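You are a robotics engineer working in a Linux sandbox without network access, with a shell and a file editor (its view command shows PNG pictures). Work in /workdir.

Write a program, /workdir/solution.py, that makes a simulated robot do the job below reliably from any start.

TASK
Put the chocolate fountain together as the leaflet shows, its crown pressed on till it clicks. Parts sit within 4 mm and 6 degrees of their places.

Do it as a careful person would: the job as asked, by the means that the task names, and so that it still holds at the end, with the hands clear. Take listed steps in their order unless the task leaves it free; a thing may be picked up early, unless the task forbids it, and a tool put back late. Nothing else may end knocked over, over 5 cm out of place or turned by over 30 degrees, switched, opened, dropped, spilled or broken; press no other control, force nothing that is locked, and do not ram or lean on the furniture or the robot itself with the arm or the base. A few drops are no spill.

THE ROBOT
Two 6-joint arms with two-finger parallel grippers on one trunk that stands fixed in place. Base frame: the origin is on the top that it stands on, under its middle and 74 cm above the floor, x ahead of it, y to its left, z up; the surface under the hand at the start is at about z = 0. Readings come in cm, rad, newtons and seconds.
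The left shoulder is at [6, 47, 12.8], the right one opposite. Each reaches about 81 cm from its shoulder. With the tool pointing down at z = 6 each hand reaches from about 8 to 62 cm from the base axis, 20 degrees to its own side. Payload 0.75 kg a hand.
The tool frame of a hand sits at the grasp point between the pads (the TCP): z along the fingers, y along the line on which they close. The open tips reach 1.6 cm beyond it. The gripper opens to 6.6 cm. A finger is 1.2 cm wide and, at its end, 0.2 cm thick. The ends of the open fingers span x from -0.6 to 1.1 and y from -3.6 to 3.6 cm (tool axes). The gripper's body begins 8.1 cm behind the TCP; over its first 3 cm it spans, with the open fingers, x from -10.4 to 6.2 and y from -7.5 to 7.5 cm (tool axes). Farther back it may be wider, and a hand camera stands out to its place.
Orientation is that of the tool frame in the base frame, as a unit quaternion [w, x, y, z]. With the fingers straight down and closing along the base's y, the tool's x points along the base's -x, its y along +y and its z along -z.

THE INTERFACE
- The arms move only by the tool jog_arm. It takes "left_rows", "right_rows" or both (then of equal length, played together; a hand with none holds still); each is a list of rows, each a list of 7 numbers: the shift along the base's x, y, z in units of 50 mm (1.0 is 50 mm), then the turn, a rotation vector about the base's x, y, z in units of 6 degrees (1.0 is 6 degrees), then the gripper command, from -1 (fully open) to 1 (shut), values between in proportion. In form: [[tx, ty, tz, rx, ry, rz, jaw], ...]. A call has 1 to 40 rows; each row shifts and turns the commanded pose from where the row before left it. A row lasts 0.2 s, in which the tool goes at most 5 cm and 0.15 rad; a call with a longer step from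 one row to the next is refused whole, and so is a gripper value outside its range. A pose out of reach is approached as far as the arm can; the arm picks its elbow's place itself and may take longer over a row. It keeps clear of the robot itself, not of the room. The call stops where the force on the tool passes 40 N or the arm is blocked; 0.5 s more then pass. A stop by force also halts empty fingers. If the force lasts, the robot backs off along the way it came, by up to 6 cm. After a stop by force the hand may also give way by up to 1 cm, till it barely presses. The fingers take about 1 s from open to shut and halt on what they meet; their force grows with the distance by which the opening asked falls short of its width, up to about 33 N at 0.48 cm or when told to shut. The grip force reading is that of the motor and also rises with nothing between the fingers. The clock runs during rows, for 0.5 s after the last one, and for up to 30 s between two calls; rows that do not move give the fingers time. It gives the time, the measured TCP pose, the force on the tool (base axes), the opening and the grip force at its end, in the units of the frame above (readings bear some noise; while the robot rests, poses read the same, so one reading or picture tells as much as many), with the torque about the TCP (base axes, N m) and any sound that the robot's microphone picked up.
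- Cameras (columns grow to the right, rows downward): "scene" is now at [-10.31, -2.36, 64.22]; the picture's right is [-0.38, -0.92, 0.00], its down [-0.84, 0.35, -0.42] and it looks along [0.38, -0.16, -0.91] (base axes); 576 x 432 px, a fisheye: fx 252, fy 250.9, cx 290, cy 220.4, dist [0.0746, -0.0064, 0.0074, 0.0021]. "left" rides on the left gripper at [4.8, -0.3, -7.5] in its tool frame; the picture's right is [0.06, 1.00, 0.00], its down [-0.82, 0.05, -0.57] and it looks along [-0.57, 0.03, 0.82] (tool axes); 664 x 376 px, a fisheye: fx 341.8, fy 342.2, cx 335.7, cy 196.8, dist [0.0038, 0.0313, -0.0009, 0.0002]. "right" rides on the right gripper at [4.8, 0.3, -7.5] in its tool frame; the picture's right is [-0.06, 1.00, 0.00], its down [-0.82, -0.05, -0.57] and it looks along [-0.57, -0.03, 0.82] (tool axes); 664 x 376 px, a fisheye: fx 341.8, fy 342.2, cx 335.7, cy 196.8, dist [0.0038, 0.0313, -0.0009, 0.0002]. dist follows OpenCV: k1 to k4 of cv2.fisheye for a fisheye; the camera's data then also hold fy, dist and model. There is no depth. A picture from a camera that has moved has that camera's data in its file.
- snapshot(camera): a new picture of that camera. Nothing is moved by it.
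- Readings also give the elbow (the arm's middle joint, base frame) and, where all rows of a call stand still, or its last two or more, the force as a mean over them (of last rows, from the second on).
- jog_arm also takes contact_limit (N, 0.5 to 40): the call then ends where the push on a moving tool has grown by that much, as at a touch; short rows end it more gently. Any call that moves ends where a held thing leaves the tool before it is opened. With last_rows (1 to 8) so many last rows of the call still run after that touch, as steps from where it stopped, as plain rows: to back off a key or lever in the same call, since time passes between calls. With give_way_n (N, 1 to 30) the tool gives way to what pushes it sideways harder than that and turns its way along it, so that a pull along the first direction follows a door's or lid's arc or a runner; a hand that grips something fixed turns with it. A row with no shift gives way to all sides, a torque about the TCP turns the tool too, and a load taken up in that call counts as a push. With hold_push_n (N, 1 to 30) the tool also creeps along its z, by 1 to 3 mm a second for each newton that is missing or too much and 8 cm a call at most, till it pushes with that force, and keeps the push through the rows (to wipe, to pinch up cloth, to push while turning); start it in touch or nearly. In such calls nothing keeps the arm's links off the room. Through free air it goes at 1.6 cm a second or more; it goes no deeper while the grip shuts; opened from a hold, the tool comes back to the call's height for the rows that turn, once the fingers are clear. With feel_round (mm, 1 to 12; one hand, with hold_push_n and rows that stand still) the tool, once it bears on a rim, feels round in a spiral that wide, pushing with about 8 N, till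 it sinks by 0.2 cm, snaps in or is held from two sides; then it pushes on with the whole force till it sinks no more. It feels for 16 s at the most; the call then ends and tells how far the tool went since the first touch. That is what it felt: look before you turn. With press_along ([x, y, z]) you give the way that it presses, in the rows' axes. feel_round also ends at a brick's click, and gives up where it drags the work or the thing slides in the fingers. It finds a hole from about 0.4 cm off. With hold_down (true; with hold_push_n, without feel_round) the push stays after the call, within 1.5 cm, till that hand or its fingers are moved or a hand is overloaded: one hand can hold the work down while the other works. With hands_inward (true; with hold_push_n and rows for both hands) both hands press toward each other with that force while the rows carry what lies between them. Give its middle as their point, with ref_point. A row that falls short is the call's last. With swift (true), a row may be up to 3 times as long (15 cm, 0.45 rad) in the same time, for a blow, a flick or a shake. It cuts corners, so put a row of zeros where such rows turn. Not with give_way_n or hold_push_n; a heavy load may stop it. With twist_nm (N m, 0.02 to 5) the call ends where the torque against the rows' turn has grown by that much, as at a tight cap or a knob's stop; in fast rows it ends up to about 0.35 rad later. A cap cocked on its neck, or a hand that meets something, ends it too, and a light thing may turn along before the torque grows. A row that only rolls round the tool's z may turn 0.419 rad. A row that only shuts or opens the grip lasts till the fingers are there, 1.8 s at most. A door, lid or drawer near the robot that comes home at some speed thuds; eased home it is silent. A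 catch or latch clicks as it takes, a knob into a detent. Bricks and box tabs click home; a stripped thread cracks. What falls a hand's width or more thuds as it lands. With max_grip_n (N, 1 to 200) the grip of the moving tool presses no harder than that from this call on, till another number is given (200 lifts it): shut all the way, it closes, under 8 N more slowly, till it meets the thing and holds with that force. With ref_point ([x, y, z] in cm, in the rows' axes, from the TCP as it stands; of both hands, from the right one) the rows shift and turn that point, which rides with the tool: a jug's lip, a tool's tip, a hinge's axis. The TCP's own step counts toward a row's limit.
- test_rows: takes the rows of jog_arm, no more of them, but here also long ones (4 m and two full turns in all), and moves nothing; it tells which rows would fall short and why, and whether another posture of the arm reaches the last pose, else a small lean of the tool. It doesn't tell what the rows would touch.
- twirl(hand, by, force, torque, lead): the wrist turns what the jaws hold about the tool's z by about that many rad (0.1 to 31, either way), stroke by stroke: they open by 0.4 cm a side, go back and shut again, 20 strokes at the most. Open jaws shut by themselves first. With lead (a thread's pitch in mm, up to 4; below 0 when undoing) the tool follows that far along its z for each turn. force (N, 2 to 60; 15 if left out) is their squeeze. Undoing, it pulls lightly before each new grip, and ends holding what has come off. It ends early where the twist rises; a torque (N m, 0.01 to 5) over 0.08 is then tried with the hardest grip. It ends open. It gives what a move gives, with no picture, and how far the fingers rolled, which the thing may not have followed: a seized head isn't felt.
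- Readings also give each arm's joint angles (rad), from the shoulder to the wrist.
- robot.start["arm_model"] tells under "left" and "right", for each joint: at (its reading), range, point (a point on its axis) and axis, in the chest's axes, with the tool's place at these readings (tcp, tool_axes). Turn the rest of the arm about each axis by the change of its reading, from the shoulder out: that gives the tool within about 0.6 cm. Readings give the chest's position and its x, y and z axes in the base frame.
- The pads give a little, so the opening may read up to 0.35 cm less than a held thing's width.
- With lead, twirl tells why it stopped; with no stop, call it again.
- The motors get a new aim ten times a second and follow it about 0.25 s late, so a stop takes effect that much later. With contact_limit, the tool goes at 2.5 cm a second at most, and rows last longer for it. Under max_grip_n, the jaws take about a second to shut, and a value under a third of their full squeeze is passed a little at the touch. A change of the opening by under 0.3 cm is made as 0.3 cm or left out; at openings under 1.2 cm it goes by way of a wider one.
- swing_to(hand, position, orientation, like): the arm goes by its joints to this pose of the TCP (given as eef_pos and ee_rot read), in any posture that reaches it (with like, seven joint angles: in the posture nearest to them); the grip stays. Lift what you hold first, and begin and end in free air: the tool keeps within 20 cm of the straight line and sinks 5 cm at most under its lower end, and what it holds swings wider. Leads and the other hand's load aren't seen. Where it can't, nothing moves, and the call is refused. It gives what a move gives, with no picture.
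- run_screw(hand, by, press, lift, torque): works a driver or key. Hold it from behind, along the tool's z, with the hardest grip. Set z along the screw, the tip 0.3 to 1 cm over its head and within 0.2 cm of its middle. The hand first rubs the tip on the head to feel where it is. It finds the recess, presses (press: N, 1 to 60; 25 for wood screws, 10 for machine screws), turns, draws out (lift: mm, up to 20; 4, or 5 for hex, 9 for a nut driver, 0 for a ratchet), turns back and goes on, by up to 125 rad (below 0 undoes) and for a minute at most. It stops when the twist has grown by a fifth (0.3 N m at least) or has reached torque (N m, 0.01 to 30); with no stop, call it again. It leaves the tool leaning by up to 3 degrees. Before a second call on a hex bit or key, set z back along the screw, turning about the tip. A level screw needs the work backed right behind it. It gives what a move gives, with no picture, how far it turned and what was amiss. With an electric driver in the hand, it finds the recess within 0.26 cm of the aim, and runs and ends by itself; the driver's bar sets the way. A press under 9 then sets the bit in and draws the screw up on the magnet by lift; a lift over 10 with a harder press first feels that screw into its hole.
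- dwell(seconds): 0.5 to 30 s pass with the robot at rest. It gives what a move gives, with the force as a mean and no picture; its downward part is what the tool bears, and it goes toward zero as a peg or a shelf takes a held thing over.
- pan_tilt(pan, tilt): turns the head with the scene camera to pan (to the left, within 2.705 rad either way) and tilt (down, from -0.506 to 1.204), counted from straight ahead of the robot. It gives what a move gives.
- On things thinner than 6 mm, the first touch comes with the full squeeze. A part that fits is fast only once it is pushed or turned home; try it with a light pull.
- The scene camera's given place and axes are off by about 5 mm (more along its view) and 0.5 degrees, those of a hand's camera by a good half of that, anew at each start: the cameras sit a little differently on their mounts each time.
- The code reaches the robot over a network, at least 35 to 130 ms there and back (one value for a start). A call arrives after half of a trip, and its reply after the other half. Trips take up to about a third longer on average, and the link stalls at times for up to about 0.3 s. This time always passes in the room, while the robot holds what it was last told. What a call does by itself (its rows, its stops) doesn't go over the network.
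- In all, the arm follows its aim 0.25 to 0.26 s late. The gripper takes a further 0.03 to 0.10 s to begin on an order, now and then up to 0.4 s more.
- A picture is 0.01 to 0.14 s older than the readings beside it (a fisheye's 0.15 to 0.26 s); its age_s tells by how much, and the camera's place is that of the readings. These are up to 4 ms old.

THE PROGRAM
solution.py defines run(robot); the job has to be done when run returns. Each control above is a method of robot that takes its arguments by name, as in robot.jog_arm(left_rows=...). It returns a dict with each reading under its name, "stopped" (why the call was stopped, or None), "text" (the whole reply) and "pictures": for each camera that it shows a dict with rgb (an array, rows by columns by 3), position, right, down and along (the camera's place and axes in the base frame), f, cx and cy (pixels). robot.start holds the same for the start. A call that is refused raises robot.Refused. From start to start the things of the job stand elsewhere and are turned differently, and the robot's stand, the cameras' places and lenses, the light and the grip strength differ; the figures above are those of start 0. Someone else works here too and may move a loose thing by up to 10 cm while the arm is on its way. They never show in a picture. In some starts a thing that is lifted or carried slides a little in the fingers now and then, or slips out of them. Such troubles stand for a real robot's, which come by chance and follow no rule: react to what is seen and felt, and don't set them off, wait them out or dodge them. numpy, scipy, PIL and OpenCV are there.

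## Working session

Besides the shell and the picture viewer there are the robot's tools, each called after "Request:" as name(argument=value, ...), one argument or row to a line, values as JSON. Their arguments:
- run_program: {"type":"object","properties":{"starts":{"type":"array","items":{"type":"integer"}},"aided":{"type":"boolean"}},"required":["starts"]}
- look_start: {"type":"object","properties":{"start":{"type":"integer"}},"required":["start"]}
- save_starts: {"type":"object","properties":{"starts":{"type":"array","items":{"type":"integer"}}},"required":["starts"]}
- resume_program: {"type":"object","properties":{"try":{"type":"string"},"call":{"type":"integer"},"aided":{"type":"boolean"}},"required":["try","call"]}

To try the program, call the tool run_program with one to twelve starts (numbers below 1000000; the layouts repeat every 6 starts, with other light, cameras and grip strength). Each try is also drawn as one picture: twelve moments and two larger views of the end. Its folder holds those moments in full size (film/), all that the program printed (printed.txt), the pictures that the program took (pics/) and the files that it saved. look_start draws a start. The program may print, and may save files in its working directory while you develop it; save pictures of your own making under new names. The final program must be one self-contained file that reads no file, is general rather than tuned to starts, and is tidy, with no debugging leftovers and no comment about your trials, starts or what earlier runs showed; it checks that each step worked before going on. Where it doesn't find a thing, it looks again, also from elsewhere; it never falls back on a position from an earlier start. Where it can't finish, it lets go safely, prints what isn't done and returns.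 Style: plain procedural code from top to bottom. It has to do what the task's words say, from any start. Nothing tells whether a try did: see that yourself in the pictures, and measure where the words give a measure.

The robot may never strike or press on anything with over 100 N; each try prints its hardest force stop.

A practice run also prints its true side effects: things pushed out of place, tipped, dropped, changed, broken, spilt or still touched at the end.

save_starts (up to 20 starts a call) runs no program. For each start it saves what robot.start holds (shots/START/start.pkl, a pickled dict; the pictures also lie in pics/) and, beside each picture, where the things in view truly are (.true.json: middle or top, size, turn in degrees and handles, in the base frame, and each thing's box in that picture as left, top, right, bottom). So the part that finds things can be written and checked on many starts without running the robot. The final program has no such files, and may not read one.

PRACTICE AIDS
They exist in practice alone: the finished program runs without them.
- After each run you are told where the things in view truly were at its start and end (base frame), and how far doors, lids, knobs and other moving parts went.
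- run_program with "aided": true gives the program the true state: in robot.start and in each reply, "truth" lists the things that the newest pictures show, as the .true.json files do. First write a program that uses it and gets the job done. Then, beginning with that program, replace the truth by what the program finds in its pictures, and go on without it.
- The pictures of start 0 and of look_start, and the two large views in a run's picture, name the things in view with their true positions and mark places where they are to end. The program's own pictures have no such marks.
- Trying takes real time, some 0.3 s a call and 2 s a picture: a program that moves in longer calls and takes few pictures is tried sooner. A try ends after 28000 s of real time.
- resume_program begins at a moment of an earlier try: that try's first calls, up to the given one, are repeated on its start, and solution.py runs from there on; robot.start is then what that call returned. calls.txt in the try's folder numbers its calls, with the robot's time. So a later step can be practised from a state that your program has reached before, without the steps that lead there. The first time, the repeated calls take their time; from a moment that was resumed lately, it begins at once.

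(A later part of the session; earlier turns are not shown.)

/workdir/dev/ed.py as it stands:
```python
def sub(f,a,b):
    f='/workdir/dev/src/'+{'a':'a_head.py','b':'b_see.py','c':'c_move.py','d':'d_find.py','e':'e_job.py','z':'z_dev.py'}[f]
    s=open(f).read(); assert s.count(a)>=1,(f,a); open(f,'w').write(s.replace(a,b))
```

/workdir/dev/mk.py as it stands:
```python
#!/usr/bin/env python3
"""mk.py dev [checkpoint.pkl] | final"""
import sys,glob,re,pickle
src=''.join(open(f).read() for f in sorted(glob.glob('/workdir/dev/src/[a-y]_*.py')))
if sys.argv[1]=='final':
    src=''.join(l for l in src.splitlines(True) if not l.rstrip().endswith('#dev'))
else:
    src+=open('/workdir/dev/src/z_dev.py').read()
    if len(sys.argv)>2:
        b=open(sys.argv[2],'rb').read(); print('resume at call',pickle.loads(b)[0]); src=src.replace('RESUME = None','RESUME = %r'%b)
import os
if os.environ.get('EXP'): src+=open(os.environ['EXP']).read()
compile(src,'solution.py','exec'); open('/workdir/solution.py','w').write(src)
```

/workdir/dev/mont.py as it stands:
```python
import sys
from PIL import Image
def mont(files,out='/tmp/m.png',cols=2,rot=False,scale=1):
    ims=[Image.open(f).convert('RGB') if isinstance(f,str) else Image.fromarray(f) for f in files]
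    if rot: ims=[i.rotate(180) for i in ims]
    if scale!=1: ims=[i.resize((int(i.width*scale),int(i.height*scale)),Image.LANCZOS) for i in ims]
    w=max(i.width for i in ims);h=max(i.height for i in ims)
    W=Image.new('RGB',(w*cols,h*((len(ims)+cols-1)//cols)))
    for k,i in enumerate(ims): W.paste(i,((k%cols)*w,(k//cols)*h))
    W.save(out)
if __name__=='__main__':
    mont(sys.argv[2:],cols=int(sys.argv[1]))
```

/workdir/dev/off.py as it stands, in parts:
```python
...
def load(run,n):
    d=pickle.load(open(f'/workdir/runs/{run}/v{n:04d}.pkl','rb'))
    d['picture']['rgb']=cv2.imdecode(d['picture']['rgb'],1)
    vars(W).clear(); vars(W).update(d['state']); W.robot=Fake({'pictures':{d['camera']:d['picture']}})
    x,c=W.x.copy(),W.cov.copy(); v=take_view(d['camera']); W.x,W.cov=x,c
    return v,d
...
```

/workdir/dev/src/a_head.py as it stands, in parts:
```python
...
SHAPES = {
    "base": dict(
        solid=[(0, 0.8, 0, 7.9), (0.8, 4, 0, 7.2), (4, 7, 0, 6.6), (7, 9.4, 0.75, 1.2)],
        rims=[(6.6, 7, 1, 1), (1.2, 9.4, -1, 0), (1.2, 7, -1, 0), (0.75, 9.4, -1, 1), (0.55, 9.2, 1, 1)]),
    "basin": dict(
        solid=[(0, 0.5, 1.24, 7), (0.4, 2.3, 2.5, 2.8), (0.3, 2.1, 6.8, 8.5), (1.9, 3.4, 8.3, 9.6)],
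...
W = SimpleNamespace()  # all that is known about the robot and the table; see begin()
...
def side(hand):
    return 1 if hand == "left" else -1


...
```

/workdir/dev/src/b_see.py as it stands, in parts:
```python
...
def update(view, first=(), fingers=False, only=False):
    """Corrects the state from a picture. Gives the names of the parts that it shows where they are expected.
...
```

```bash
cd /workdir/dev; cat src/e_job.py src/z_dev.py
```

```text
# ---------------------------------------------------------------- taking a part

def grip_pose(name, rotation):
    return pose(place(part_pose(name), [0, 0, STEPS[name].grip]) - rotation @ GRIP_POINT, rotation)


def can_fit(name, lean):
    """Whether the hand reaches the part's place with this lean."""
    step = STEPS[name]
    return any(all(slack(W.hand, pose(spot(step.onto) + [0, 0, height + step.grip], attitude(heading, lean))) > 0.03
                   for height in (step.clear + 1.5, step.seat)) for heading in range(0, 360, 8))


def holds(name):
    return -0.6 < W.read[W.hand + "_opening"] - STEPS[name].width < 0.35


def swivelled(name):
    return length(W.x[W.at[name]][3:]) > 15 * DEG


def see(hand, name):
    """Looks till the part shows, allowing more each time for its having shifted. Gives the parts seen."""
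    for amount in (2, 5, 0):
        seen = look(hand, name)
        if name in seen:
            return seen
        if name in W.held:
            loosen_load(name, amount)
        elif name not in W.built or not set(seen) & set(W.built):
            loosen("base" if name in W.built else name, 0.4)
    raise Trouble(f"the {name} is not where it should be")


def pick(name):
    """Grips a part from a side that is free, lifts it a little and checks that it has come along."""
    step, hand = STEPS[name], W.hand
    options = []
    for rank, lean in enumerate(lean for lean in step.leans if can_fit(name, lean)):
        for heading in range(0, 360, 8):
            tool = grip_pose(name, attitude(heading, lean))
            again = sum(angle_between(tool, before) < 12 for before in W.tried)
            options.append((0.7 * rank + again + abs(heading - 180 - 30 * side(hand)) / 90, [raised(tool, 7), tool]))
    rotation = go_best(hand, options, near=[name])[1][:3, :3]
    W.tried.append(rotation)
    for spread, height, stride, within in ((0.4, 2.8, 1.8, 0.25), (0.1, 0, 0.8, 0.15)):
        loosen(name, spread)
        see(hand, name)
        if not descend(hand, raised(grip_pose(name, rotation), height), GRIP_POINT, stride, within):
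            raise Trouble(f"something is in the way of the fingers at the {name}")
    W.source = part_pose(name)
    set_jaw(hand, 1)
    log('gripped', W.read[hand + '_opening'], W.read[hand + '_finger_force'], miss(hand, grip_pose(name, rotation), GRIP_POINT))  #dev
    if not holds(name):
        raise Trouble(f"the fingers missed the {name}")
    # The pads centre the part between them and set it parallel to themselves.
    inside = np.linalg.inv(hand_pose(hand)) @ part_pose(name)
    lean = np.arctan2(inside[0, 2], -inside[2, 2]) / DEG
    W.held[name] = hand, pose(place(inside, [0, 0, step.grip]) * [1, 0, 1], attitude(0, lean).T)
    set_part(name, [0, 0, 0], 0.04, 0.05, 0.2)
    shift_by(hand, [0, 0, 4.5], 0.8)
    if not holds(name):
        raise Trouble(f"the {name} has slipped out")
    loosen_load(name, 1.5)
    see(hand, name)


# ---------------------------------------------------------------- fitting a part

def carrying(name, heading, height):
    """The tool's pose that holds the part upright, this high on the axis of the part that it goes onto."""
    step = STEPS[name]
    tool = np.linalg.inv(part_pose(name)) @ hand_pose(W.hand)
    target = place(part_pose(step.onto), [0, 0, height])
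    return pose(target, turn([0, 0, (heading - heading_of(tool)) * DEG])) @ tool


def height_over(name):
    return spot(name)[2] - spot(STEPS[name].onto)[2]


def over_base(name):
    return length(spot(name)[:2] - spot("base")[:2]) < 3


def lower(name, heading, height, stride, within=9.0, upright=False, nudge=(0, 0, 0), depth=9.0):
    """Lowers the part to this height, steering that point of it which is in the close fit."""
    step = STEPS[name]
    lead = step.grip if "tier" in name else max(0, step.gates[0] - height)
    point = place(np.linalg.inv(hand_pose(W.hand)) @ part_pose(name), [0, 0, lead])
    goal = pose(turn([0, 0, heading * DEG]) @ nudge) @ carrying(name, heading, height)
    return descend(W.hand, goal, point, stride, within, upright, depth)


def post_watch(name):
    """The other hand's camera watches from the side where the part's own hand can't see it go in. Gives its view."""
    step = STEPS[name]
    helper = other(W.hand)
    view_from(helper, place(part_pose(step.onto), [0, 0, step.gates[0] + 2]), 19, 85, 180 + 35 * side(helper))
    loosen_stack(1.5)
    see(helper, step.onto)
    return take_view(helper)


def loosen_stack(amount):
    """Allows for the fountain's having shifted."""
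    loosen("base", 0.1 * amount, 0.05 * amount)
    for name in set(W.built) & {"column", "auger"}:
        loosen(name, 0.03)


def check_load(name, backdrop, amount):
    """Measures anew how the part sits in the fingers, since it may have slid, and where it is to go.

    Tells whether the base or a part on it showed."""
    step = STEPS[name]
    if not holds(name):
        raise Trouble(f"the {name} has slipped out")
    loosen_load(name, amount)
    loosen_stack(amount)
    seen = []
    if backdrop:
        view = take_view(backdrop.camera)
        seen += update(view, [step.onto])
        if not update(against(view, backdrop), [name], only=True):
            loosen_load(name, 3)
            update(against(view, backdrop), [name], only=True)
    # From above, the auger can't be told from the bright parts below it.
    seen += look(W.hand) if name == "auger" else see(W.hand, name)
    if swivelled(name):
        raise Trouble(f"the {name} has turned in the fingers")
    return bool(set(seen) & set(W.built))


def pass_gate(name, heading, gate, backdrop):
    """Feeds the part into a close fit. Where it catches, it is lifted, measured anew and tried again."""
    step = STEPS[name]
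    for attempt, nudge in enumerate(NUDGES):
        if lower(name, heading, gate + 1.3, 1.2, 0.15, attempt > 0, nudge):
            check_load(name, backdrop, 0.4)
            if (tilt_of(name) < 5 and lower(name, heading, gate + 0.4, 0.4, 0.08, nudge=nudge, depth=0.26)
                    and lower(name, heading, max(gate - 0.8, step.seat + 0.5), 0.3, nudge=nudge)):
                return
        log('caught', height_over(name))  #dev
        shift_by(W.hand, [0, 0, 2.5], 0.6)
        check_load(name, backdrop, 1)
    raise Trouble(f"the {name} doesn't go in")


def set_down(name, heading):
    """Lowers the part onto its seat. The auger slides the last bit alone, as the fingers would meet the column."""
    seat = STEPS[name].seat + 1.9 * (name == "auger")
    for _ in range(3):
        if height_over(name) < seat + 1 or lower(name, heading, seat + 0.7, 1.2):
            lower(name, heading, seat - 0.05, 0.35)
        log('lowered', height_over(name))  #dev
        if height_over(name) < seat + 0.5 and holds(name):
            return
        shift_by(W.hand, [0, 0, 1.5], 0.6)
        if name != "auger":
            check_load(name, None, 1)
    raise Trouble(f"the {name} sticks on the way down")


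def press_crown():
    """Presses a little harder each time, till the click is heard."""
    for force in (15, 20, 24, 28, 30):
        if not W.clicked and height_over("crown") > STEPS["crown"].seat - 0.8:
            play(W.hand, [[0, 0, 0, 0, 0, 0, 1.0]] * 8, hold_push_n=force, press_along=[0, 0, -1])
            log('press', force, height_over('crown'), W.read['right_contact_force'], W.clicked)  #dev
    if not W.clicked:
        raise Trouble("the crown hasn't clicked")


def release(name):
    """Opens the fingers just enough to be free of the part and draws them up."""
    W.held.pop(name, None)
    set_jaw(W.hand, np.clip(1 - 4 * STEPS[name].width / FULL_OPENING, -1, W.jaw[W.hand]))
    shift_by(W.hand, [0, 0, 6], 1)
    if W.jaw[W.hand] > -1:
        set_jaw(W.hand, -1)


def in_place(name):
    """Counts the part as fitted if it shows in its place. A tier is never checked from straight above."""
    hand, height = W.hand, SHAPES[name]["solid"][-1][1]
    W.built.append(name)
    set_part(name, [0, 0, 0], 0.04, 0.1, 0.3 if name == "auger" else 0.1)
    for lean, turned in ((0, 0), (75, 65), (55, 35), (85, 35))["tier" in name:]:
        with contextlib.suppress(Trouble):
            if lean:
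                view_from(hand, spot(name) + [0, 0, height], 20, lean, 180 + turned * side(hand))
            loosen_stack(1)
            see(hand, name)
            return True
    W.built.remove(name)
    return False


def put(name, base_checked):
    """Carries the held part over the fountain and brings it home."""
    step, hand = STEPS[name], W.hand
    backdrop = post_watch(name) if "sides" in SHAPES[name] else None
    options = []
    for heading in range(0, 360, 8):
        poses = [carrying(name, heading, height) for height in (step.clear + 1.5, step.seat)]
        options.append((abs(heading - 180 - 65 * side(hand)) / 40, poses))
    heading = heading_of(go_best(hand, options, near=W.built)[0])
    lower(name, heading, step.clear, 0.8, 0.2, True)
    if not check_load(name, backdrop, 1) and not base_checked:
        raise Trouble("the base is not where it should be")
    lower(name, heading, step.clear - 0.5, 0.8, 0.2, True)
    W.clicked = False
    for gate in step.gates:
        pass_gate(name, heading, gate, backdrop)
    set_down(name, heading)
    if name == "crown":
        press_crown()


def recover(name):
    """Takes the hands out of the way and looks where the parts are now."""
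    if name in W.held and over_base(name):
        shift_by(W.hand, [0, 0, max(0.5, STEPS[name].clear + 1.5 - height_over(name))], 1)
    if name in W.held and swivelled(name):
        put_back(name)
    for hand in (W.hand, other(W.hand)):
        park(hand)
    search({name} - W.known)


def fit(name):
    """Takes a part and fits it. After any trouble it looks round and begins again with what it finds."""
    W.tried = []
    for attempt in range(5):
        seated = False
        try:
            if name not in W.held:
                W.hand = HANDS[int(spot(name)[1] < 0)]
                park(other(W.hand))
                pick(name)
            put(name, attempt > 0)
            seated = True
        except Trouble as trouble:
            print(f"{name}: {trouble}")
            log('TROUBLE', trouble)  #dev
        if seated or not (name in W.held and holds(name)):
            last, fitted = spot(name), over_base(name) and (name != "crown" or W.clicked)
            release(name)
            if fitted and in_place(name):
                return
            stand(name, last[:2], 2)
            W.known.remove(name)
        recover(name)
    raise Trouble(f"the {name} could not be fitted")


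def put_back(name):
    """Stands a held part where it came from. If it has swivelled, the table sets it upright again."""
    hand, frame = W.held[name]
    tool = np.linalg.inv(part_pose(name)) @ hand_pose(hand)
    if swivelled(name):
        tool = raised(np.linalg.inv(frame), STEPS[name].grip)
    goals = [W.source @ pose([0, 0, 0], turn([0, 0, turned * DEG])) @ tool for turned in range(0, 360, 10)]
    above = go_best(hand, [(0, [raised(goal, 6), raised(goal, 4)]) for goal in goals])[0]
    for nudge in NUDGES[1:]:
        descend(hand, pose(2 * nudge) @ raised(above, -6), place(np.linalg.inv(tool), [0, 0, 0]), 0.6)
        if name != "auger" or spot(name)[2] < HOLDER[1] - 1:
            break
        shift_by(hand, [0, 0, 2], 0.6)
    release(name)
    stand(name, W.source[:2, 3], 1)


def prepare():
    """Takes the hands out of the head camera's view, finds the parts and measures the errors of both arms."""
    for hand in HANDS:
        follow(hand, [pose(PARK * [1, side(hand), 1], attitude(180, 0))])
    search(list(SHAPES))
    for hand in HANDS[::-1]:
        park(other(hand))
        calibrate(hand)
    W.built.append("base")


def run(robot):
    begin(robot)
    try:
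        prepare()
        for name in STEPS:
            if name in W.built: continue  #dev
            dev_checkpoint(name)  #dev
            fit(name)
        print("The fountain is put together, and its crown has clicked.")
    except (Trouble, robot.Refused) as trouble:
        print(f"Stopped: {trouble}. Not fitted: {', '.join(name for name in STEPS if name not in W.built)}.")
        for name in list(W.held):
            with contextlib.suppress(Trouble, robot.Refused):
                put_back(name)
    for hand in HANDS:
        with contextlib.suppress(Trouble, robot.Refused):
            park(hand)


# ================= development only
import pickle, traceback, os
np.set_printoptions(precision=2, suppress=True, linewidth=200)
TN = {'base': 'fountain base', 'basin': 'fountain basin', 'column': 'fountain column', 'crown': 'fountain crown'}
D = SimpleNamespace(calls=0, truth={}, views=[], out=open('log.txt', 'w'), wall={}, t0=time.monotonic(), last=None)
RESUME = None
def log(*a):
    print(D.calls, *[round(v, 2) if isinstance(v, float) else v for v in a], file=D.out, flush=True)
class Proxy:
    def __init__(s, robot): s.r = robot; s.start = robot.start; s.Refused = robot.Refused
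    def __getattr__(s, k):
        def call(**kw):
            D.calls += 1
            t0 = time.monotonic()
            try: r = getattr(s.r, k)(**kw)
            except s.r.Refused as e:
                log('REFUSED', k, e); raise
            key = k + ('1' if k == 'jog_arm' and len(kw.get('left_rows') or kw.get('right_rows')) < 4 else '')
            D.wall.setdefault(key, []).append(time.monotonic() - t0)
            if k == 'snapshot': D.truth = {o['name']: o for o in r.get('truth', [])}
            odd = [l for l in r.get('text', '').split('\n') if any(w in l for w in ('out of reach', 'sound', 'heard', 'click', 'thud', 'short', 'left the'))]
            if r.get('stopped') or odd: log('  !!', k, r.get('stopped'), str(odd)[:300])
            if r.get('stopped'): log('  at', r.get('left_eef_pos'), r.get('right_eef_pos'), r.get('left_opening'), r.get('right_opening'), 't', r.get('t'))
            return r
        return call
def dev_state():
    return pickle.loads(pickle.dumps({k: ({a: b for a, b in v.items() if a != 'pictures'} if k == 'read' else v) for k, v in vars(W).items() if k != 'robot'}))
_take = take_view
def take_view(camera):
    v = _take(camera); D.last = dev_state(); return v
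def true_origin(name):
    o = D.truth.get(TN.get(name, name))
    if o: return np.array([*o['centre']]), o['tilt']
def dev_view(view, first, seen, names):
    im = view.picture['rgb'].copy(); tag = 'o' if view.outline else ''
    big = cv2.resize(np.dstack([(2 * view.grey).clip(0, 255).astype(np.uint8)] * 3) if tag else im, None, fx=2, fy=2, interpolation=cv2.INTER_CUBIC)
    for n in names:
        e = expected_edges(view, n, W.x)
        if e is None: continue
        for p in project(view.picture, camera_pose(view, W.x), place(frame_of(view, n, W.x), e.points))[::2]:
            cv2.circle(big, tuple((2 * p + 0.5).round().astype(int).tolist()), 1, (0, 255, 0) if n in seen else (255, 0, 0), -1)
    cv2.imwrite('v%04d%s.jpg' % (D.calls, tag), big[..., ::-1], [1, 80])
    pickle.dump(dict(state=D.last, camera=view.camera, first=first, truth=D.truth, picture={**view.picture, 'rgb': cv2.imencode('.png', im)[1]}), open('v%04d.pkl' % D.calls, 'wb'))
    errs = []
    for n in dict.fromkeys([*first, *['base' for f in first if f in W.held]]):
        t = true_origin(n)
        if t is not None and n in W.known:
            errs.append('%s d=%s tilt %.1f/%s' % (n[:5], place(part_pose(n), [0, 0, SHAPES[n]['solid'][-1][1] / 2]) - t[0], tilt_of(n), t[1]))
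    log('look', view.camera + tag, [s[:5] for s in seen], *errs, 'MISSING %s' % [n for n in first if n not in seen] if set(first) - set(seen) else '')
def dev_checkpoint(name):
    log('=====', name, 't=%.0f' % W.read['t'], 'wall %.0f' % (time.monotonic() - D.t0)); pickle.dump((D.calls, dev_state()), open('check_%s.pkl' % name.split()[0], 'wb'))
_prepare = prepare
def prepare():
    if not RESUME: return _prepare()
    D.calls, state = pickle.loads(RESUME); read = W.read; vars(W).update(state)
    if 'left_eef_pos' in read: note(read)
_begin = begin
def begin(robot):
    if not RESUME: return _begin(robot)
    W.robot = robot; W.read = robot.start
_run = run
def run(robot):
    try: _run(Proxy(robot))
    except Exception:
        log(traceback.format_exc()); print(traceback.format_exc()[-600:])
    log('end t=%.0f' % W.read['t'], 'wall %.0f cpu %.0f' % (time.monotonic() - D.t0, time.process_time()), {k: (len(v), round(sum(v))) for k, v in D.wall.items()})
```

```bash
cd /workdir/dev; cat y7.py; cat off.py | head -40
```

```text
exec(open('off.py').read())
import os,re,copy
def log(*a): pass
V={}
for d in sorted(glob.glob('/workdir/runs/040_*')+glob.glob('/workdir/runs/039_*')):
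    run=os.path.basename(d); L=open(d+'/log.txt').read().split('\n')
    for i,l in enumerate(L):
        if ' lowered' in l:
            nx=[m for m in L[i:] if ' look ' in m][0]; n=int(nx.split()[0])
            D=pickle.load(open(f'{d}/v{n:04d}.pkl','rb'))
            if D['first'] and 'tier' in D['first'][0] and D['first'][0] in D['state']['built']: V.setdefault(D['first'][0],[]).append((run,n))
pickle.dump(V,open('/tmp/V.pkl','wb'))
for name,views in V.items():
    outer=footprint(name); base=list(SHAPES[name]['rims']); print(name)
    for extra in ([],[(outer-0.02,0.1,1,1)],[(outer-0.1,0.4,1,1)]):
        res=[]
        for run,n in views:
            v,D=load(run,n); SHAPES[name]['rims']=base; update(v,[]); SHAPES[name]['rims']=base+extra
            r=[]
            for dz in (0,0.5,1.5,3):
                W.x[W.at[name][2]]=dz; r.append(shares(v,['basin','column',name]).get(name,0))
            res.append(r)
        res=np.array(res); print('  ',extra,'right: min/p25/med',np.percentile(res[:,0],[0,25,50]),'wrong height max',res[:,1:].max(0))
    SHAPES[name]['rims']=base
import pickle,json,sys,glob
for f in sorted(glob.glob('/workdir/dev/src/[a-e]_*.py')): exec(open(f).read())
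from mont import mont
np.set_printoptions(precision=2, suppress=True, linewidth=200)
time.sleep=lambda s:None
def log(*a): print(*a)
def dev_view(*a): pass
TN={'base':'fountain base','basin':'fountain basin','column':'fountain column','crown':'fountain crown'}
class Fake:
    def __init__(s,start): s.start=start; s.pics=start['pictures']
    def snapshot(s,camera): return {'pictures':{camera:s.pics[camera]}}
def truth(st,key='centre'): 
    T={o['name']:np.array(o[key]) for o in json.load(open(f'/workdir/shots/{st%6}/pics/000_scene.true.json'))['things']}
    return {n:T[TN.get(n,n)] for n in list(SHAPES)+['leaflet']}
def load(run,n):
    d=pickle.load(open(f'/workdir/runs/{run}/v{n:04d}.pkl','rb'))
    d['picture']['rgb']=cv2.imdecode(d['picture']['rgb'],1)
    vars(W).clear(); vars(W).update(d['state']); W.robot=Fake({'pictures':{d['camera']:d['picture']}})
    x,c=W.x.copy(),W.cov.copy(); v=take_view(d['camera']); W.x,W.cov=x,c
    return v,d
def overlay(v,names,centre=None,half=100,z=4,gam=1):
    im=(255*(v.picture['rgb']/255)**gam).astype(np.uint8); C=camera_pose(v,W.x)
    if centre is None: centre=[332,188]
    centre=np.array(centre,float)
    if len(centre)==3: centre=project(v.picture,C,centre)
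    M=np.array([[z,0,-z*(centre[0]-half)],[0,z,-z*(centre[1]-half)]],float)
    big=cv2.warpAffine(im,M,(int(2*half*z),int(2*half*z)),flags=cv2.INTER_CUBIC)
    for n in names:
        e=expected_edges(v,n,W.x)
        if e is None: continue
        for p in project(v.picture,C,place(frame_of(v,n,W.x),e.points))[::2]:
            cv2.circle(big,tuple((M@[*p,1]).round().astype(int).tolist()),1,(0,255,0) if n==names[0] else (255,0,0),-1)
    return big
def shares(v,names):
    root=np.linalg.cholesky(W.cov+1e-12*np.eye(len(W.x))); return {k:round(s,2) for k,s in fit_edges(v,names,W.x,root)[2].items()}
```

```bash
cd /workdir/dev; cp -r src src_040; python3 - <<'E'
from ed import sub
sub('a','''# sides: cylinders (radius, bottom, top) that make its outline from the side.
''','''# skirt: a further rim that shows well once the part is fitted.
# sides: cylinders (radius, bottom, top) that make its outline from the side.
''')
sub('a','''        rims=[(2.12, 4.6, -1, 1), (2.49, 4.6, 1, 0)]),''','''        rims=[(2.12, 4.6, -1, 1), (2.49, 4.6, 1, 0)],
        skirt=[(6.98, 0.1, 1, 1)]),''')
sub('b','''    for radius, height, sign, sure in [] if view.outline else shape["rims"]:
''','''    rims = shape["rims"] + shape.get("skirt", []) * (name in W.built)
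    for radius, height, sign, sure in [] if view.outline else rims:
''')
E
cat > y8.py <<'E'
exec(open('off.py').read())
def log(*a): pass
V=pickle.load(open('/tmp/V.pkl','rb'))
name='large tier'; sk=SHAPES[name]['skirt']
for use in ([],sk):
    SHAPES[name]['skirt']=use; ok=np.zeros(4,int); dz0=[]
    for run,n in V[name]:
        for k,dz in enumerate((0,-0.8,-1.5,-3)):
            v,D=load(run,n); W.x[W.at[name][2]]=dz
            s=update(v,[name]); ok[k]+=name in s
            if k==0 and name in s: dz0.append(W.x[W.at[name][:3]].copy())
    print(use,len(V[name]),ok,np.abs(dz0).max(0))
E
python3 y8.py
```

```text
[] 24 [22 24  4  0] [0.08 0.04 0.15]
[(6.98, 0.1, 1, 1)] 24 [24 24  7  0] [0.13 0.05 0.11]
```

```bash
cd /workdir/dev; ./mk.py final; wc -l ../solution.py; grep -n -E "log\(|dev_|#dev|truth|pickle|open\(" ../solution.py; awk 'length>120' ../solution.py | wc -l; cp ../solution.py /workdir/dev/final_041.py
```

```text
1301 ../solution.py
0
```

Request:
run_program(
  starts=[100,101,102,103,104,105,106,107,108,109,110,111],
  aided=false,
)

```text
start 100: the program ran to its end; ended at 484 s after 466 calls; force stops 0; side effects: none; picture: runs/041_start100/film.png
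truly, at the start (base frame, cm): fountain base middle [17.9, 2.8, 4.7], turned -83.0 degrees; fountain basin middle [9.1, 23.3, 1.7], turned -92.0 degrees; fountain column middle [28.1, 16.6, 8.3], turned -94.0 degrees; auger middle [31.9, 27.5, 9.8], turned -68.0 degrees; large tier middle [22.9, -33.0, 2.3], turned -117.0 degrees; medium tier middle [-0.5, -14.4, 2.1], turned -90.0 degrees; small tier middle [5.7, -32.2, 1.9], turned -56.0 degrees; fountain crown middle [10.0, -17.4, 1.4], turned -71.0 degrees; leaflet middle [46.2, -28.4, 13.3], turned -91.0 degrees; auger holder middle [31.9, 27.5, 1.4], turned -68.0 degrees
truly, at the end (base frame, cm): fountain base middle [17.9, 2.8, 4.7], turned -83.0 degrees; fountain basin middle [17.8, 2.8, 8.7], turned -108.0 degrees; fountain column middle [17.9, 2.9, 15.7], turned -39.0 degrees; auger middle [17.9, 2.8, 16.2], turned -52.0 degrees; large tier middle [17.8, 2.9, 13.1], turned -110.0 degrees; medium tier middle [17.8, 3.0, 17.1], turned -130.0 degrees; small tier middle [17.9, 2.9, 20.7], turned -161.0 degrees; fountain crown middle [17.9, 2.9, 24.3], turned -104.0 degrees; leaflet middle [46.2, -28.4, 13.3], turned -91.0 degrees; auger holder middle [31.6, 27.6, 1.4], turned -68.0 degrees; taper candle middle [19.9, -84.0, 7.0], turned -90.0 degrees
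The fountain is put together, and its crown has clicked.

start 101: the program ran to its end; ended at 434 s after 438 calls; force stops 0; side effects: none; picture: runs/041_start101/film.png
truly, at the start (base frame, cm): fountain base middle [19.9, 0.7, 4.7], turned -81.0 degrees; fountain basin middle [7.0, 22.5, 1.7], turned -84.0 degrees; fountain column middle [23.0, 14.2, 8.3], turned -85.0 degrees; auger middle [34.1, 25.4, 9.8], turned -81.0 degrees; large tier middle [23.3, -30.1, 2.3], turned -76.0 degrees; medium tier middle [-0.3, -12.5, 2.1], turned -81.0 degrees; small tier middle [2.7, -26.0, 1.9], turned -81.0 degrees; fountain crown middle [26.5, -14.9, 1.4], turned -91.0 degrees; leaflet middle [49.5, -21.4, 13.3], turned -107.0 degrees; auger holder middle [34.1, 25.4, 1.4], turned -81.0 degrees
truly, at the end (base frame, cm): fountain base middle [19.9, 0.7, 4.7], turned -81.0 degrees; fountain basin middle [19.9, 0.7, 8.7], turned -68.0 degrees; fountain column middle [19.9, 0.8, 15.7], turned -95.0 degrees; auger middle [19.9, 0.7, 16.2], turned -70.0 degrees; large tier middle [20.0, 0.8, 13.1], turned -73.0 degrees; medium tier middle [19.9, 0.8, 17.1], turned -120.0 degrees; small tier middle [19.9, 0.8, 20.7], turned -137.0 degrees; fountain crown middle [19.9, 0.8, 24.3], turned -82.0 degrees; auger holder middle [33.7, 25.6, 1.4], turned -81.0 degrees; taper candle middle [19.9, -84.0, 7.0], turned -90.0 degrees; leaflet middle [49.5, -21.4, 13.3], turned -107.0 degrees
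The fountain is put together, and its crown has clicked.

start 102: the program ran to its end; ended at 486 s after 472 calls; force stops 0; side effects: none; picture: runs/041_start102/film.png
truly, at the start (base frame, cm): fountain base middle [18.3, 1.1, 4.7], turned -94.0 degrees; fountain basin middle [4.6, 24.9, 1.7], turned -102.0 degrees; fountain column middle [35.3, 12.1, 8.3], turned -75.0 degrees; auger middle [32.6, 29.9, 9.8], turned -91.0 degrees; large tier middle [24.4, -31.0, 2.3], turned -91.0 degrees; medium tier middle [10.0, -16.1, 2.1], turned -85.0 degrees; small tier middle [7.8, -32.5, 1.9], turned -119.0 degrees; fountain crown middle [23.1, -18.0, 1.4], turned -88.0 degrees; auger holder middle [32.6, 29.9, 1.4], turned -92.0 degrees; leaflet middle [45.3, -17.4, 13.3], turned -96.0 degrees
truly, at the end (base frame, cm): fountain base middle [18.3, 1.1, 4.7], turned -94.0 degrees; fountain basin middle [18.3, 1.2, 8.7], turned -68.0 degrees; fountain column middle [18.3, 1.2, 15.7], turned -49.0 degrees; auger middle [18.3, 1.1, 16.2], turned -72.0 degrees; large tier middle [18.3, 1.3, 13.1], turned -75.0 degrees; medium tier middle [18.3, 1.2, 17.1], turned -102.0 degrees; small tier middle [18.2, 1.2, 20.7], turned 133.0 degrees; fountain crown middle [18.3, 1.2, 24.3], turned -90.0 degrees; auger holder middle [32.2, 30.0, 1.4], turned -92.0 degrees; taper candle middle [19.9, -84.0, 7.0], turned -90.0 degrees
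The fountain is put together, and its crown has clicked.

start 103: the program ran to its end; ended at 486 s after 449 calls; force stops 0; side effects: none; picture: runs/041_start103/film.png
truly, at the start (base frame, cm): fountain base middle [16.6, 3.5, 4.7], turned -78.0 degrees; fountain basin middle [6.6, 25.0, 1.7], turned -89.0 degrees; fountain column middle [30.8, 14.2, 8.3], turned -115.0 degrees; auger middle [32.2, 25.7, 9.8], turned -73.0 degrees; large tier middle [20.6, -33.8, 2.3], turned -75.0 degrees; medium tier middle [0.4, -18.4, 2.1], turned -94.0 degrees; small tier middle [1.9, -31.4, 1.9], turned -95.0 degrees; fountain crown middle [17.1, -17.0, 1.4], turned -57.0 degrees; leaflet middle [50.5, -18.6, 13.3], turned -105.0 degrees; auger holder middle [32.2, 25.7, 1.4], turned -73.0 degrees
truly, at the end (base frame, cm): fountain base middle [16.6, 3.5, 4.7], turned -78.0 degrees; fountain basin middle [16.6, 3.5, 8.7], turned -41.0 degrees; fountain column middle [16.6, 3.5, 15.7], turned -76.0 degrees; auger middle [16.6, 3.5, 16.2], turned -45.0 degrees; large tier middle [16.7, 3.4, 13.1], turned -91.0 degrees; medium tier middle [16.7, 3.5, 17.1], turned -120.0 degrees; small tier middle [16.6, 3.5, 20.7], turned 169.0 degrees; fountain crown middle [16.6, 3.5, 24.3], turned -93.0 degrees; auger holder middle [31.8, 25.8, 1.4], turned -73.0 degrees; taper candle middle [19.9, -84.0, 7.0], turned -90.0 degrees
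The fountain is put together, and its crown has clicked.

start 104: the program ran to its end; ended at 440 s after 437 calls; force stops 0; side effects: none; picture: runs/041_start104/film.png
truly, at the start (base frame, cm): fountain base middle [14.9, 3.6, 4.7], turned -94.0 degrees; fountain basin middle [7.4, 26.1, 1.7], turned -74.0 degrees; fountain column middle [25.2, 20.0, 8.3], turned -78.0 degrees; auger middle [25.0, 29.9, 9.8], turned -94.0 degrees; large tier middle [19.0, -31.3, 2.3], turned -92.0 degrees; medium tier middle [-0.4, -15.1, 2.1], turned -84.0 degrees; small tier middle [1.3, -28.4, 1.9], turned -108.0 degrees; fountain crown middle [13.3, -14.9, 1.4], turned -110.0 degrees; leaflet middle [44.1, -19.5, 13.3], turned -97.0 degrees; auger holder middle [25.0, 29.9, 1.4], turned -94.0 degrees
truly, at the end (base frame, cm): fountain base middle [14.9, 3.6, 4.7], turned -94.0 degrees; fountain basin middle [14.8, 3.6, 8.7], turned -2.0 degrees; fountain column middle [14.9, 3.7, 15.7], turned -22.0 degrees; auger middle [14.9, 3.6, 16.2], turned -74.0 degrees; large tier middle [14.9, 3.7, 13.1], turned -107.0 degrees; medium tier middle [14.9, 3.7, 17.1], turned -106.0 degrees; small tier middle [14.9, 3.7, 20.7], turned -171.0 degrees; fountain crown middle [14.9, 3.7, 24.3], turned -141.0 degrees; auger holder middle [24.7, 29.9, 1.4], turned -94.0 degrees; leaflet middle [44.1, -19.5, 13.3], turned -97.0 degrees; taper candle middle [19.9, -84.0, 7.0], turned -90.0 degrees
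The fountain is put together, and its crown has clicked.

start 105: the program ran to its end; ended at 488 s after 482 calls; force stops 0; side effects: none; picture: runs/041_start105/film.png
truly, at the start (base frame, cm): fountain base middle [16.2, 1.2, 4.7], turned -104.0 degrees; fountain basin middle [3.5, 23.4, 1.7], turned -95.0 degrees; fountain column middle [19.7, 20.5, 8.3], turned -56.0 degrees; auger middle [30.4, 17.7, 9.8], turned -80.0 degrees; large tier middle [18.8, -28.3, 2.3], turned -93.0 degrees; medium tier middle [1.7, -16.5, 2.1], turned -99.0 degrees; small tier middle [1.9, -30.2, 1.9], turned -82.0 degrees; fountain crown middle [12.5, -14.5, 1.4], turned -90.0 degrees; leaflet middle [47.6, -19.3, 13.3], turned -105.0 degrees; auger holder middle [30.4, 17.7, 1.4], turned -80.0 degrees
truly, at the end (base frame, cm): fountain base middle [16.2, 1.2, 4.7], turned -104.0 degrees; fountain basin middle [16.2, 1.3, 8.7], turned -72.0 degrees; fountain column middle [16.2, 1.3, 15.7], turned -73.0 degrees; auger middle [16.2, 1.2, 16.2], turned -72.0 degrees; large tier middle [16.3, 1.3, 13.1], turned -92.0 degrees; medium tier middle [16.2, 1.2, 17.1], turned -138.0 degrees; small tier middle [16.2, 1.2, 20.7], turned 178.0 degrees; fountain crown middle [16.2, 1.3, 24.3], turned -95.0 degrees; taper candle middle [19.9, -84.0, 7.0], turned -90.0 degrees; taper candle middle [14.1, -84.0, 7.0], turned -90.0 degrees
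column: the left arm was stopped: stopped in row 5 (left hand): the held thing left the tool; the commanded pose is now the measured one
The fountain is put together, and its crown has clicked.

start 106: the program ran to its end; ended at 461 s after 457 calls; force stops 0; side effects: none; picture: runs/041_start106/film.png
truly, at the start (base frame, cm): fountain base middle [17.9, 2.8, 4.7], turned -83.0 degrees; fountain basin middle [9.1, 23.3, 1.7], turned -92.0 degrees; fountain column middle [28.1, 16.6, 8.3], turned -94.0 degrees; auger middle [31.9, 27.5, 9.8], turned -68.0 degrees; large tier middle [22.9, -33.0, 2.3], turned -117.0 degrees; medium tier middle [-0.5, -14.4, 2.1], turned -90.0 degrees; small tier middle [5.7, -32.2, 1.9], turned -56.0 degrees; fountain crown middle [10.0, -17.4, 1.4], turned -71.0 degrees; leaflet middle [46.2, -28.4, 13.3], turned -91.0 degrees; auger holder middle [31.9, 27.5, 1.4], turned -68.0 degrees
truly, at the end (base frame, cm): fountain base middle [17.9, 2.8, 4.7], turned -83.0 degrees; fountain basin middle [17.8, 2.8, 8.7], turned -100.0 degrees; fountain column middle [17.8, 2.9, 15.7], turned -36.0 degrees; auger middle [17.9, 2.9, 16.2], turned -53.0 degrees; large tier middle [17.9, 2.9, 13.1], turned -117.0 degrees; medium tier middle [17.8, 2.9, 17.1], turned -131.0 degrees; small tier middle [17.8, 2.9, 20.7], turned -160.0 degrees; fountain crown middle [17.8, 2.9, 24.3], turned -103.0 degrees; leaflet middle [46.2, -28.4, 13.3], turned -91.0 degrees; auger holder middle [31.4, 27.6, 1.4], turned -68.0 degrees; taper candle middle [19.9, -84.0, 7.0], turned -90.0 degrees; taper candle middle [14.1, -84.0, 7.0], turned -90.0 degrees
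The fountain is put together, and its crown has clicked.

start 107: the program ran to its end; ended at 476 s after 466 calls; force stops 0; side effects: none; picture: runs/041_start107/film.png
truly, at the start (base frame, cm): fountain base middle [19.9, 0.7, 4.7], turned -81.0 degrees; fountain basin middle [7.0, 22.5, 1.7], turned -84.0 degrees; fountain column middle [23.0, 14.2, 8.3], turned -85.0 degrees; auger middle [34.1, 25.4, 9.8], turned -81.0 degrees; large tier middle [23.3, -30.1, 2.3], turned -76.0 degrees; medium tier middle [-0.3, -12.5, 2.1], turned -81.0 degrees; small tier middle [2.7, -26.0, 1.9], turned -81.0 degrees; fountain crown middle [26.5, -14.9, 1.4], turned -91.0 degrees; auger holder middle [34.1, 25.4, 1.4], turned -81.0 degrees; leaflet middle [49.5, -21.4, 13.3], turned -107.0 degrees
truly, at the end (base frame, cm): fountain base middle [19.9, 0.7, 4.7], turned -81.0 degrees; fountain basin middle [19.9, 0.8, 8.7], turned -68.0 degrees; fountain column middle [19.9, 0.8, 15.7], turned -93.0 degrees; auger middle [19.8, 0.7, 16.2], turned -68.0 degrees; large tier middle [20.0, 0.9, 13.1], turned -73.0 degrees; medium tier middle [19.9, 0.9, 17.1], turned -119.0 degrees; small tier middle [19.8, 0.8, 20.7], turned -139.0 degrees; fountain crown middle [19.9, 0.8, 24.3], turned -91.0 degrees; auger holder middle [33.7, 25.5, 1.4], turned -81.0 degrees; taper candle middle [19.9, -84.0, 7.0], turned -90.0 degrees; leaflet middle [49.5, -21.4, 13.3], turned -107.0 degrees
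The fountain is put together, and its crown has clicked.

start 108: the program ran to its end; ended at 527 s after 537 calls; force stops 0; side effects: none; picture: runs/041_start108/film.png
truly, at the start (base frame, cm): fountain base middle [18.3, 1.1, 4.7], turned -94.0 degrees; fountain basin middle [4.6, 24.9, 1.7], turned -102.0 degrees; fountain column middle [35.3, 12.1, 8.3], turned -75.0 degrees; auger middle [32.6, 29.9, 9.8], turned -91.0 degrees; large tier middle [24.4, -31.0, 2.3], turned -91.0 degrees; medium tier middle [10.0, -16.1, 2.1], turned -85.0 degrees; small tier middle [7.8, -32.5, 1.9], turned -119.0 degrees; fountain crown middle [23.1, -18.0, 1.4], turned -88.0 degrees; leaflet middle [45.3, -17.4, 13.3], turned -96.0 degrees; auger holder middle [32.6, 29.9, 1.4], turned -92.0 degrees
truly, at the end (base frame, cm): fountain base middle [18.3, 1.1, 4.7], turned -94.0 degrees; fountain basin middle [18.4, 1.1, 8.7], turned -65.0 degrees; fountain column middle [18.4, 1.1, 15.7], turned -48.0 degrees; auger middle [18.3, 1.1, 16.2], turned -70.0 degrees; large tier middle [18.5, 1.1, 13.1], turned -70.0 degrees; medium tier middle [18.4, 1.1, 17.1], turned -103.0 degrees; small tier middle [18.4, 1.1, 20.7], turned 134.0 degrees; fountain crown middle [18.4, 1.1, 24.3], turned -61.0 degrees; auger holder middle [32.3, 29.9, 1.4], turned -91.0 degrees; taper candle middle [19.9, -84.0, 7.0], turned -90.0 degrees; taper candle middle [14.1, -84.0, 7.0], turned -90.0 degrees
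crown: the right arm was stopped: stopped in row 7 (right hand): the held thing left the tool; the commanded pose is now the measured one
The fountain is put together, and its crown has clicked.

start 109: the program ran to its end; ended at 469 s after 464 calls; force stops 0; side effects: none; picture: runs/041_start109/film.png
truly, at the start (base frame, cm): fountain base middle [16.6, 3.5, 4.7], turned -78.0 degrees; fountain basin middle [6.6, 25.0, 1.7], turned -89.0 degrees; fountain column middle [30.8, 14.2, 8.3], turned -115.0 degrees; auger middle [32.2, 25.7, 9.8], turned -73.0 degrees; large tier middle [20.6, -33.8, 2.3], turned -75.0 degrees; medium tier middle [0.4, -18.4, 2.1], turned -94.0 degrees; small tier middle [1.9, -31.4, 1.9], turned -95.0 degrees; fountain crown middle [17.1, -17.0, 1.4], turned -57.0 degrees; leaflet middle [50.5, -18.6, 13.3], turned -105.0 degrees; auger holder middle [32.2, 25.7, 1.4], turned -73.0 degrees
truly, at the end (base frame, cm): fountain base middle [16.6, 3.5, 4.7], turned -78.0 degrees; fountain basin middle [16.6, 3.5, 8.7], turned -41.0 degrees; fountain column middle [16.6, 3.5, 15.7], turned -57.0 degrees; auger middle [16.6, 3.5, 16.2], turned -72.0 degrees; large tier middle [16.6, 3.6, 13.1], turned -97.0 degrees; medium tier middle [16.7, 3.6, 17.1], turned -126.0 degrees; small tier middle [16.6, 3.5, 20.7], turned 157.0 degrees; fountain crown middle [16.6, 3.5, 24.3], turned -91.0 degrees; auger holder middle [31.8, 25.8, 1.4], turned -73.0 degrees; taper candle middle [19.9, -84.0, 7.0], turned -90.0 degrees
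The fountain is put together, and its crown has clicked.

start 110: the program ran to its end; ended at 523 s after 515 calls; force stops 0; side effects: none; picture: runs/041_start110/film.png
truly, at the start (base frame, cm): fountain base middle [14.9, 3.6, 4.7], turned -94.0 degrees; fountain basin middle [7.4, 26.1, 1.7], turned -74.0 degrees; fountain column middle [25.2, 20.0, 8.3], turned -78.0 degrees; auger middle [25.0, 29.9, 9.8], turned -94.0 degrees; large tier middle [19.0, -31.3, 2.3], turned -92.0 degrees; medium tier middle [-0.4, -15.1, 2.1], turned -84.0 degrees; small tier middle [1.3, -28.4, 1.9], turned -108.0 degrees; fountain crown middle [13.3, -14.9, 1.4], turned -110.0 degrees; leaflet middle [44.1, -19.5, 13.3], turned -97.0 degrees; auger holder middle [25.0, 29.9, 1.4], turned -94.0 degrees
truly, at the end (base frame, cm): fountain base middle [14.9, 3.6, 4.7], turned -94.0 degrees; fountain basin middle [14.9, 3.7, 8.7], turned -74.0 degrees; fountain column middle [14.9, 3.7, 15.7], turned -18.0 degrees; auger middle [14.9, 3.6, 16.2], turned -73.0 degrees; large tier middle [14.8, 3.8, 13.1], turned 164.0 degrees; medium tier middle [14.9, 3.8, 17.1], turned -107.0 degrees; small tier middle [14.8, 3.7, 20.7], turned -171.0 degrees; fountain crown middle [14.9, 3.7, 24.3], turned -141.0 degrees; auger holder middle [25.0, 29.9, 1.4], turned -94.0 degrees; leaflet middle [44.1, -19.5, 13.3], turned -97.0 degrees
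The fountain is put together, and its crown has clicked.

start 111: the program ran to its end; ended at 438 s after 437 calls; force stops 0; side effects: none; picture: runs/041_start111/film.png
truly, at the start (base frame, cm): fountain base middle [16.2, 1.2, 4.7], turned -104.0 degrees; fountain basin middle [3.5, 23.4, 1.7], turned -95.0 degrees; fountain column middle [19.7, 20.5, 8.3], turned -56.0 degrees; auger middle [30.4, 17.7, 9.8], turned -80.0 degrees; large tier middle [18.8, -28.3, 2.3], turned -93.0 degrees; medium tier middle [1.7, -16.5, 2.1], turned -99.0 degrees; small tier middle [1.9, -30.2, 1.9], turned -82.0 degrees; fountain crown middle [12.5, -14.5, 1.4], turned -90.0 degrees; leaflet middle [47.6, -19.3, 13.3], turned -105.0 degrees; auger holder middle [30.4, 17.7, 1.4], turned -80.0 degrees
truly, at the end (base frame, cm): fountain base middle [16.2, 1.2, 4.7], turned -104.0 degrees; fountain basin middle [16.2, 1.3, 8.7], turned -71.0 degrees; fountain column middle [16.2, 1.3, 15.7], turned -62.0 degrees; auger middle [16.2, 1.2, 16.2], turned -74.0 degrees; large tier middle [16.2, 1.3, 13.1], turned -100.0 degrees; medium tier middle [16.2, 1.3, 17.1], turned -140.0 degrees; small tier middle [16.1, 1.4, 20.7], turned -171.0 degrees; fountain crown middle [16.2, 1.3, 24.3], turned -95.0 degrees; taper candle middle [19.9, -84.0, 7.0], turned -90.0 degrees; taper candle middle [14.1, -84.0, 7.0], turned -90.0 degrees
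The fountain is put together, and its crown has clicked.
```

View /workdir/runs/041_start105/film.png

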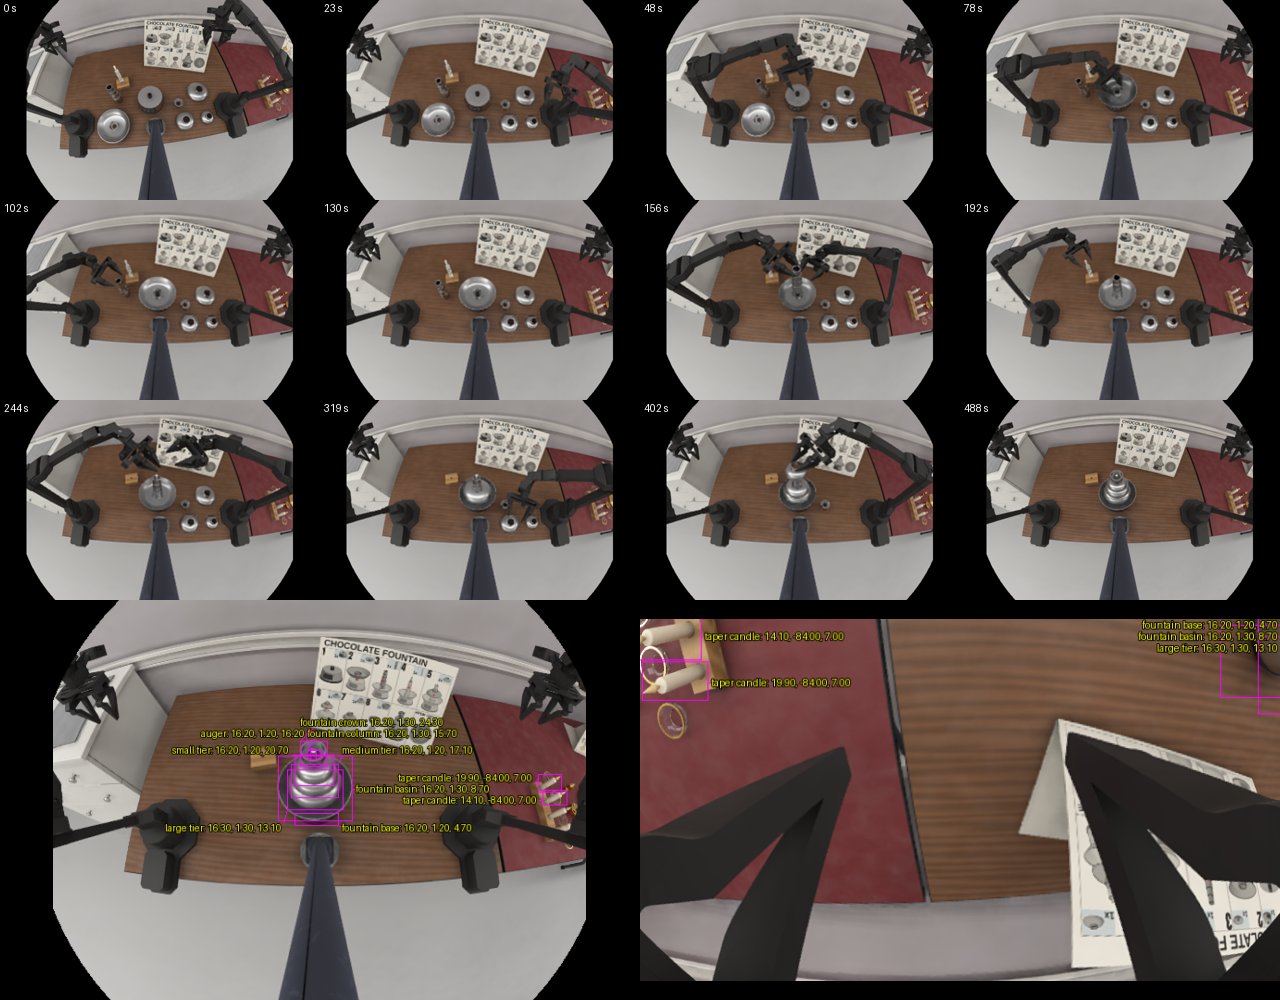

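View /workdir/runs/041_start108/film.png

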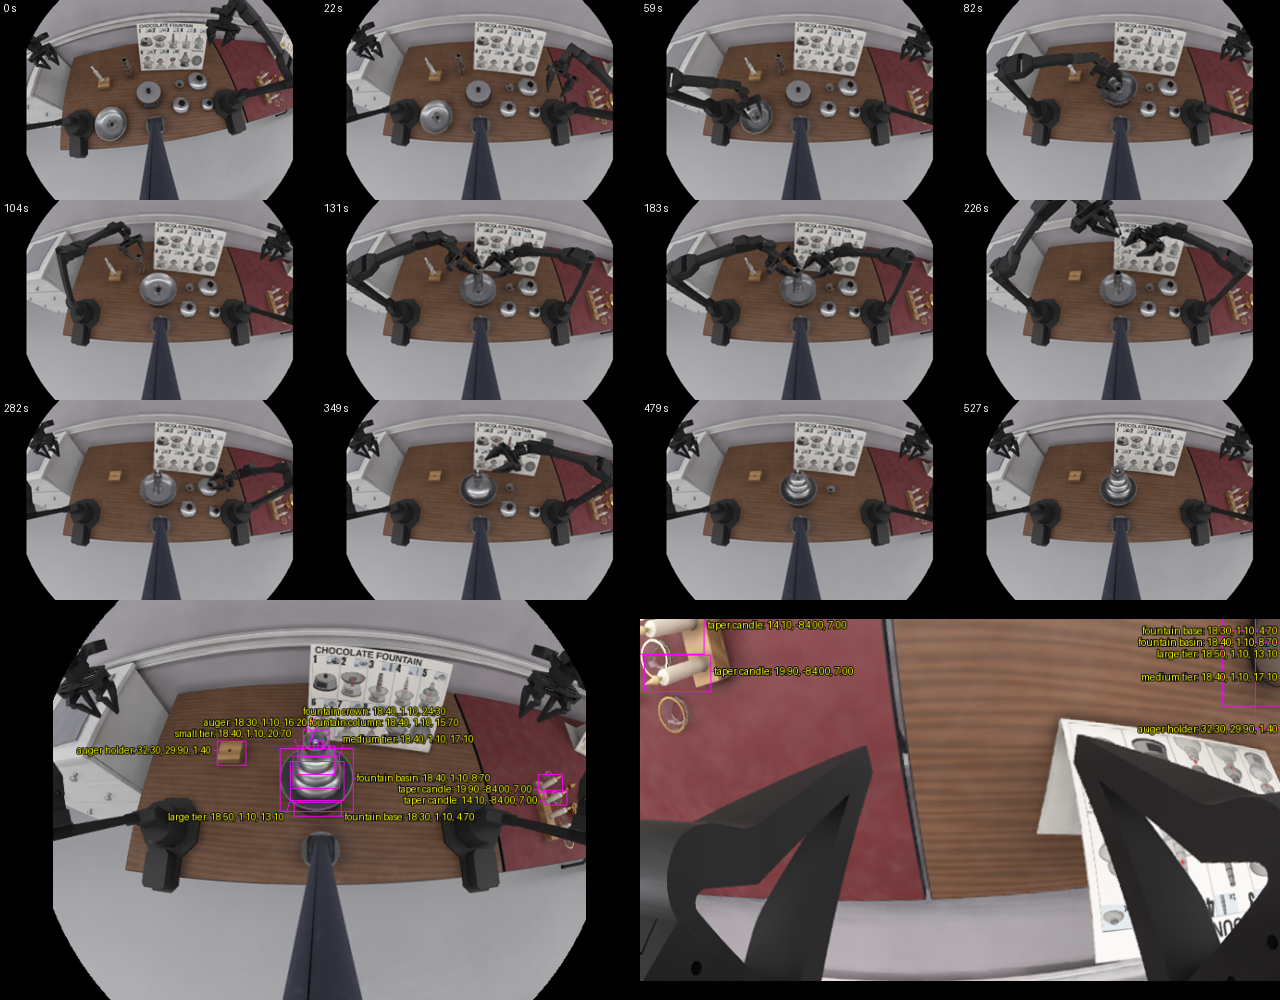

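```bash
cd /workdir/runs; ls 041_start105 041_start105/film | head -40; for s in 105 108; do echo == $s; cat 041_start$s/printed.txt; grep -n -i -E "left the tool|thud|heard" 041_start$s/calls.txt | cut -c1-220; done; head -5 041_start110/calls.txt | cut -c1-200
```

```text
041_start105:
calls.txt
film
film.png
pics
printed.txt
solution.py

041_start105/film:
00_0s.png
01_23s.png
02_48s.png
03_78s.png
04_102s.png
05_130s.png
06_156s.png
07_192s.png
08_244s.png
09_319s.png
10_402s.png
11_488s.png
== 105
column: the left arm was stopped: stopped in row 5 (left hand): the held thing left the tool; the commanded pose is now the measured one
The fountain is put together, and its crown has clicked.
== 108
crown: the right arm was stopped: stopped in row 7 (right hand): the held thing left the tool; the commanded pose is now the measured one
The fountain is put together, and its crown has clicked.
1 1.8 s jog_arm
2 3.8 s jog_arm
3 4.9 s pan_tilt
4 5.2 s snapshot
5 8.2 s test_rows
```

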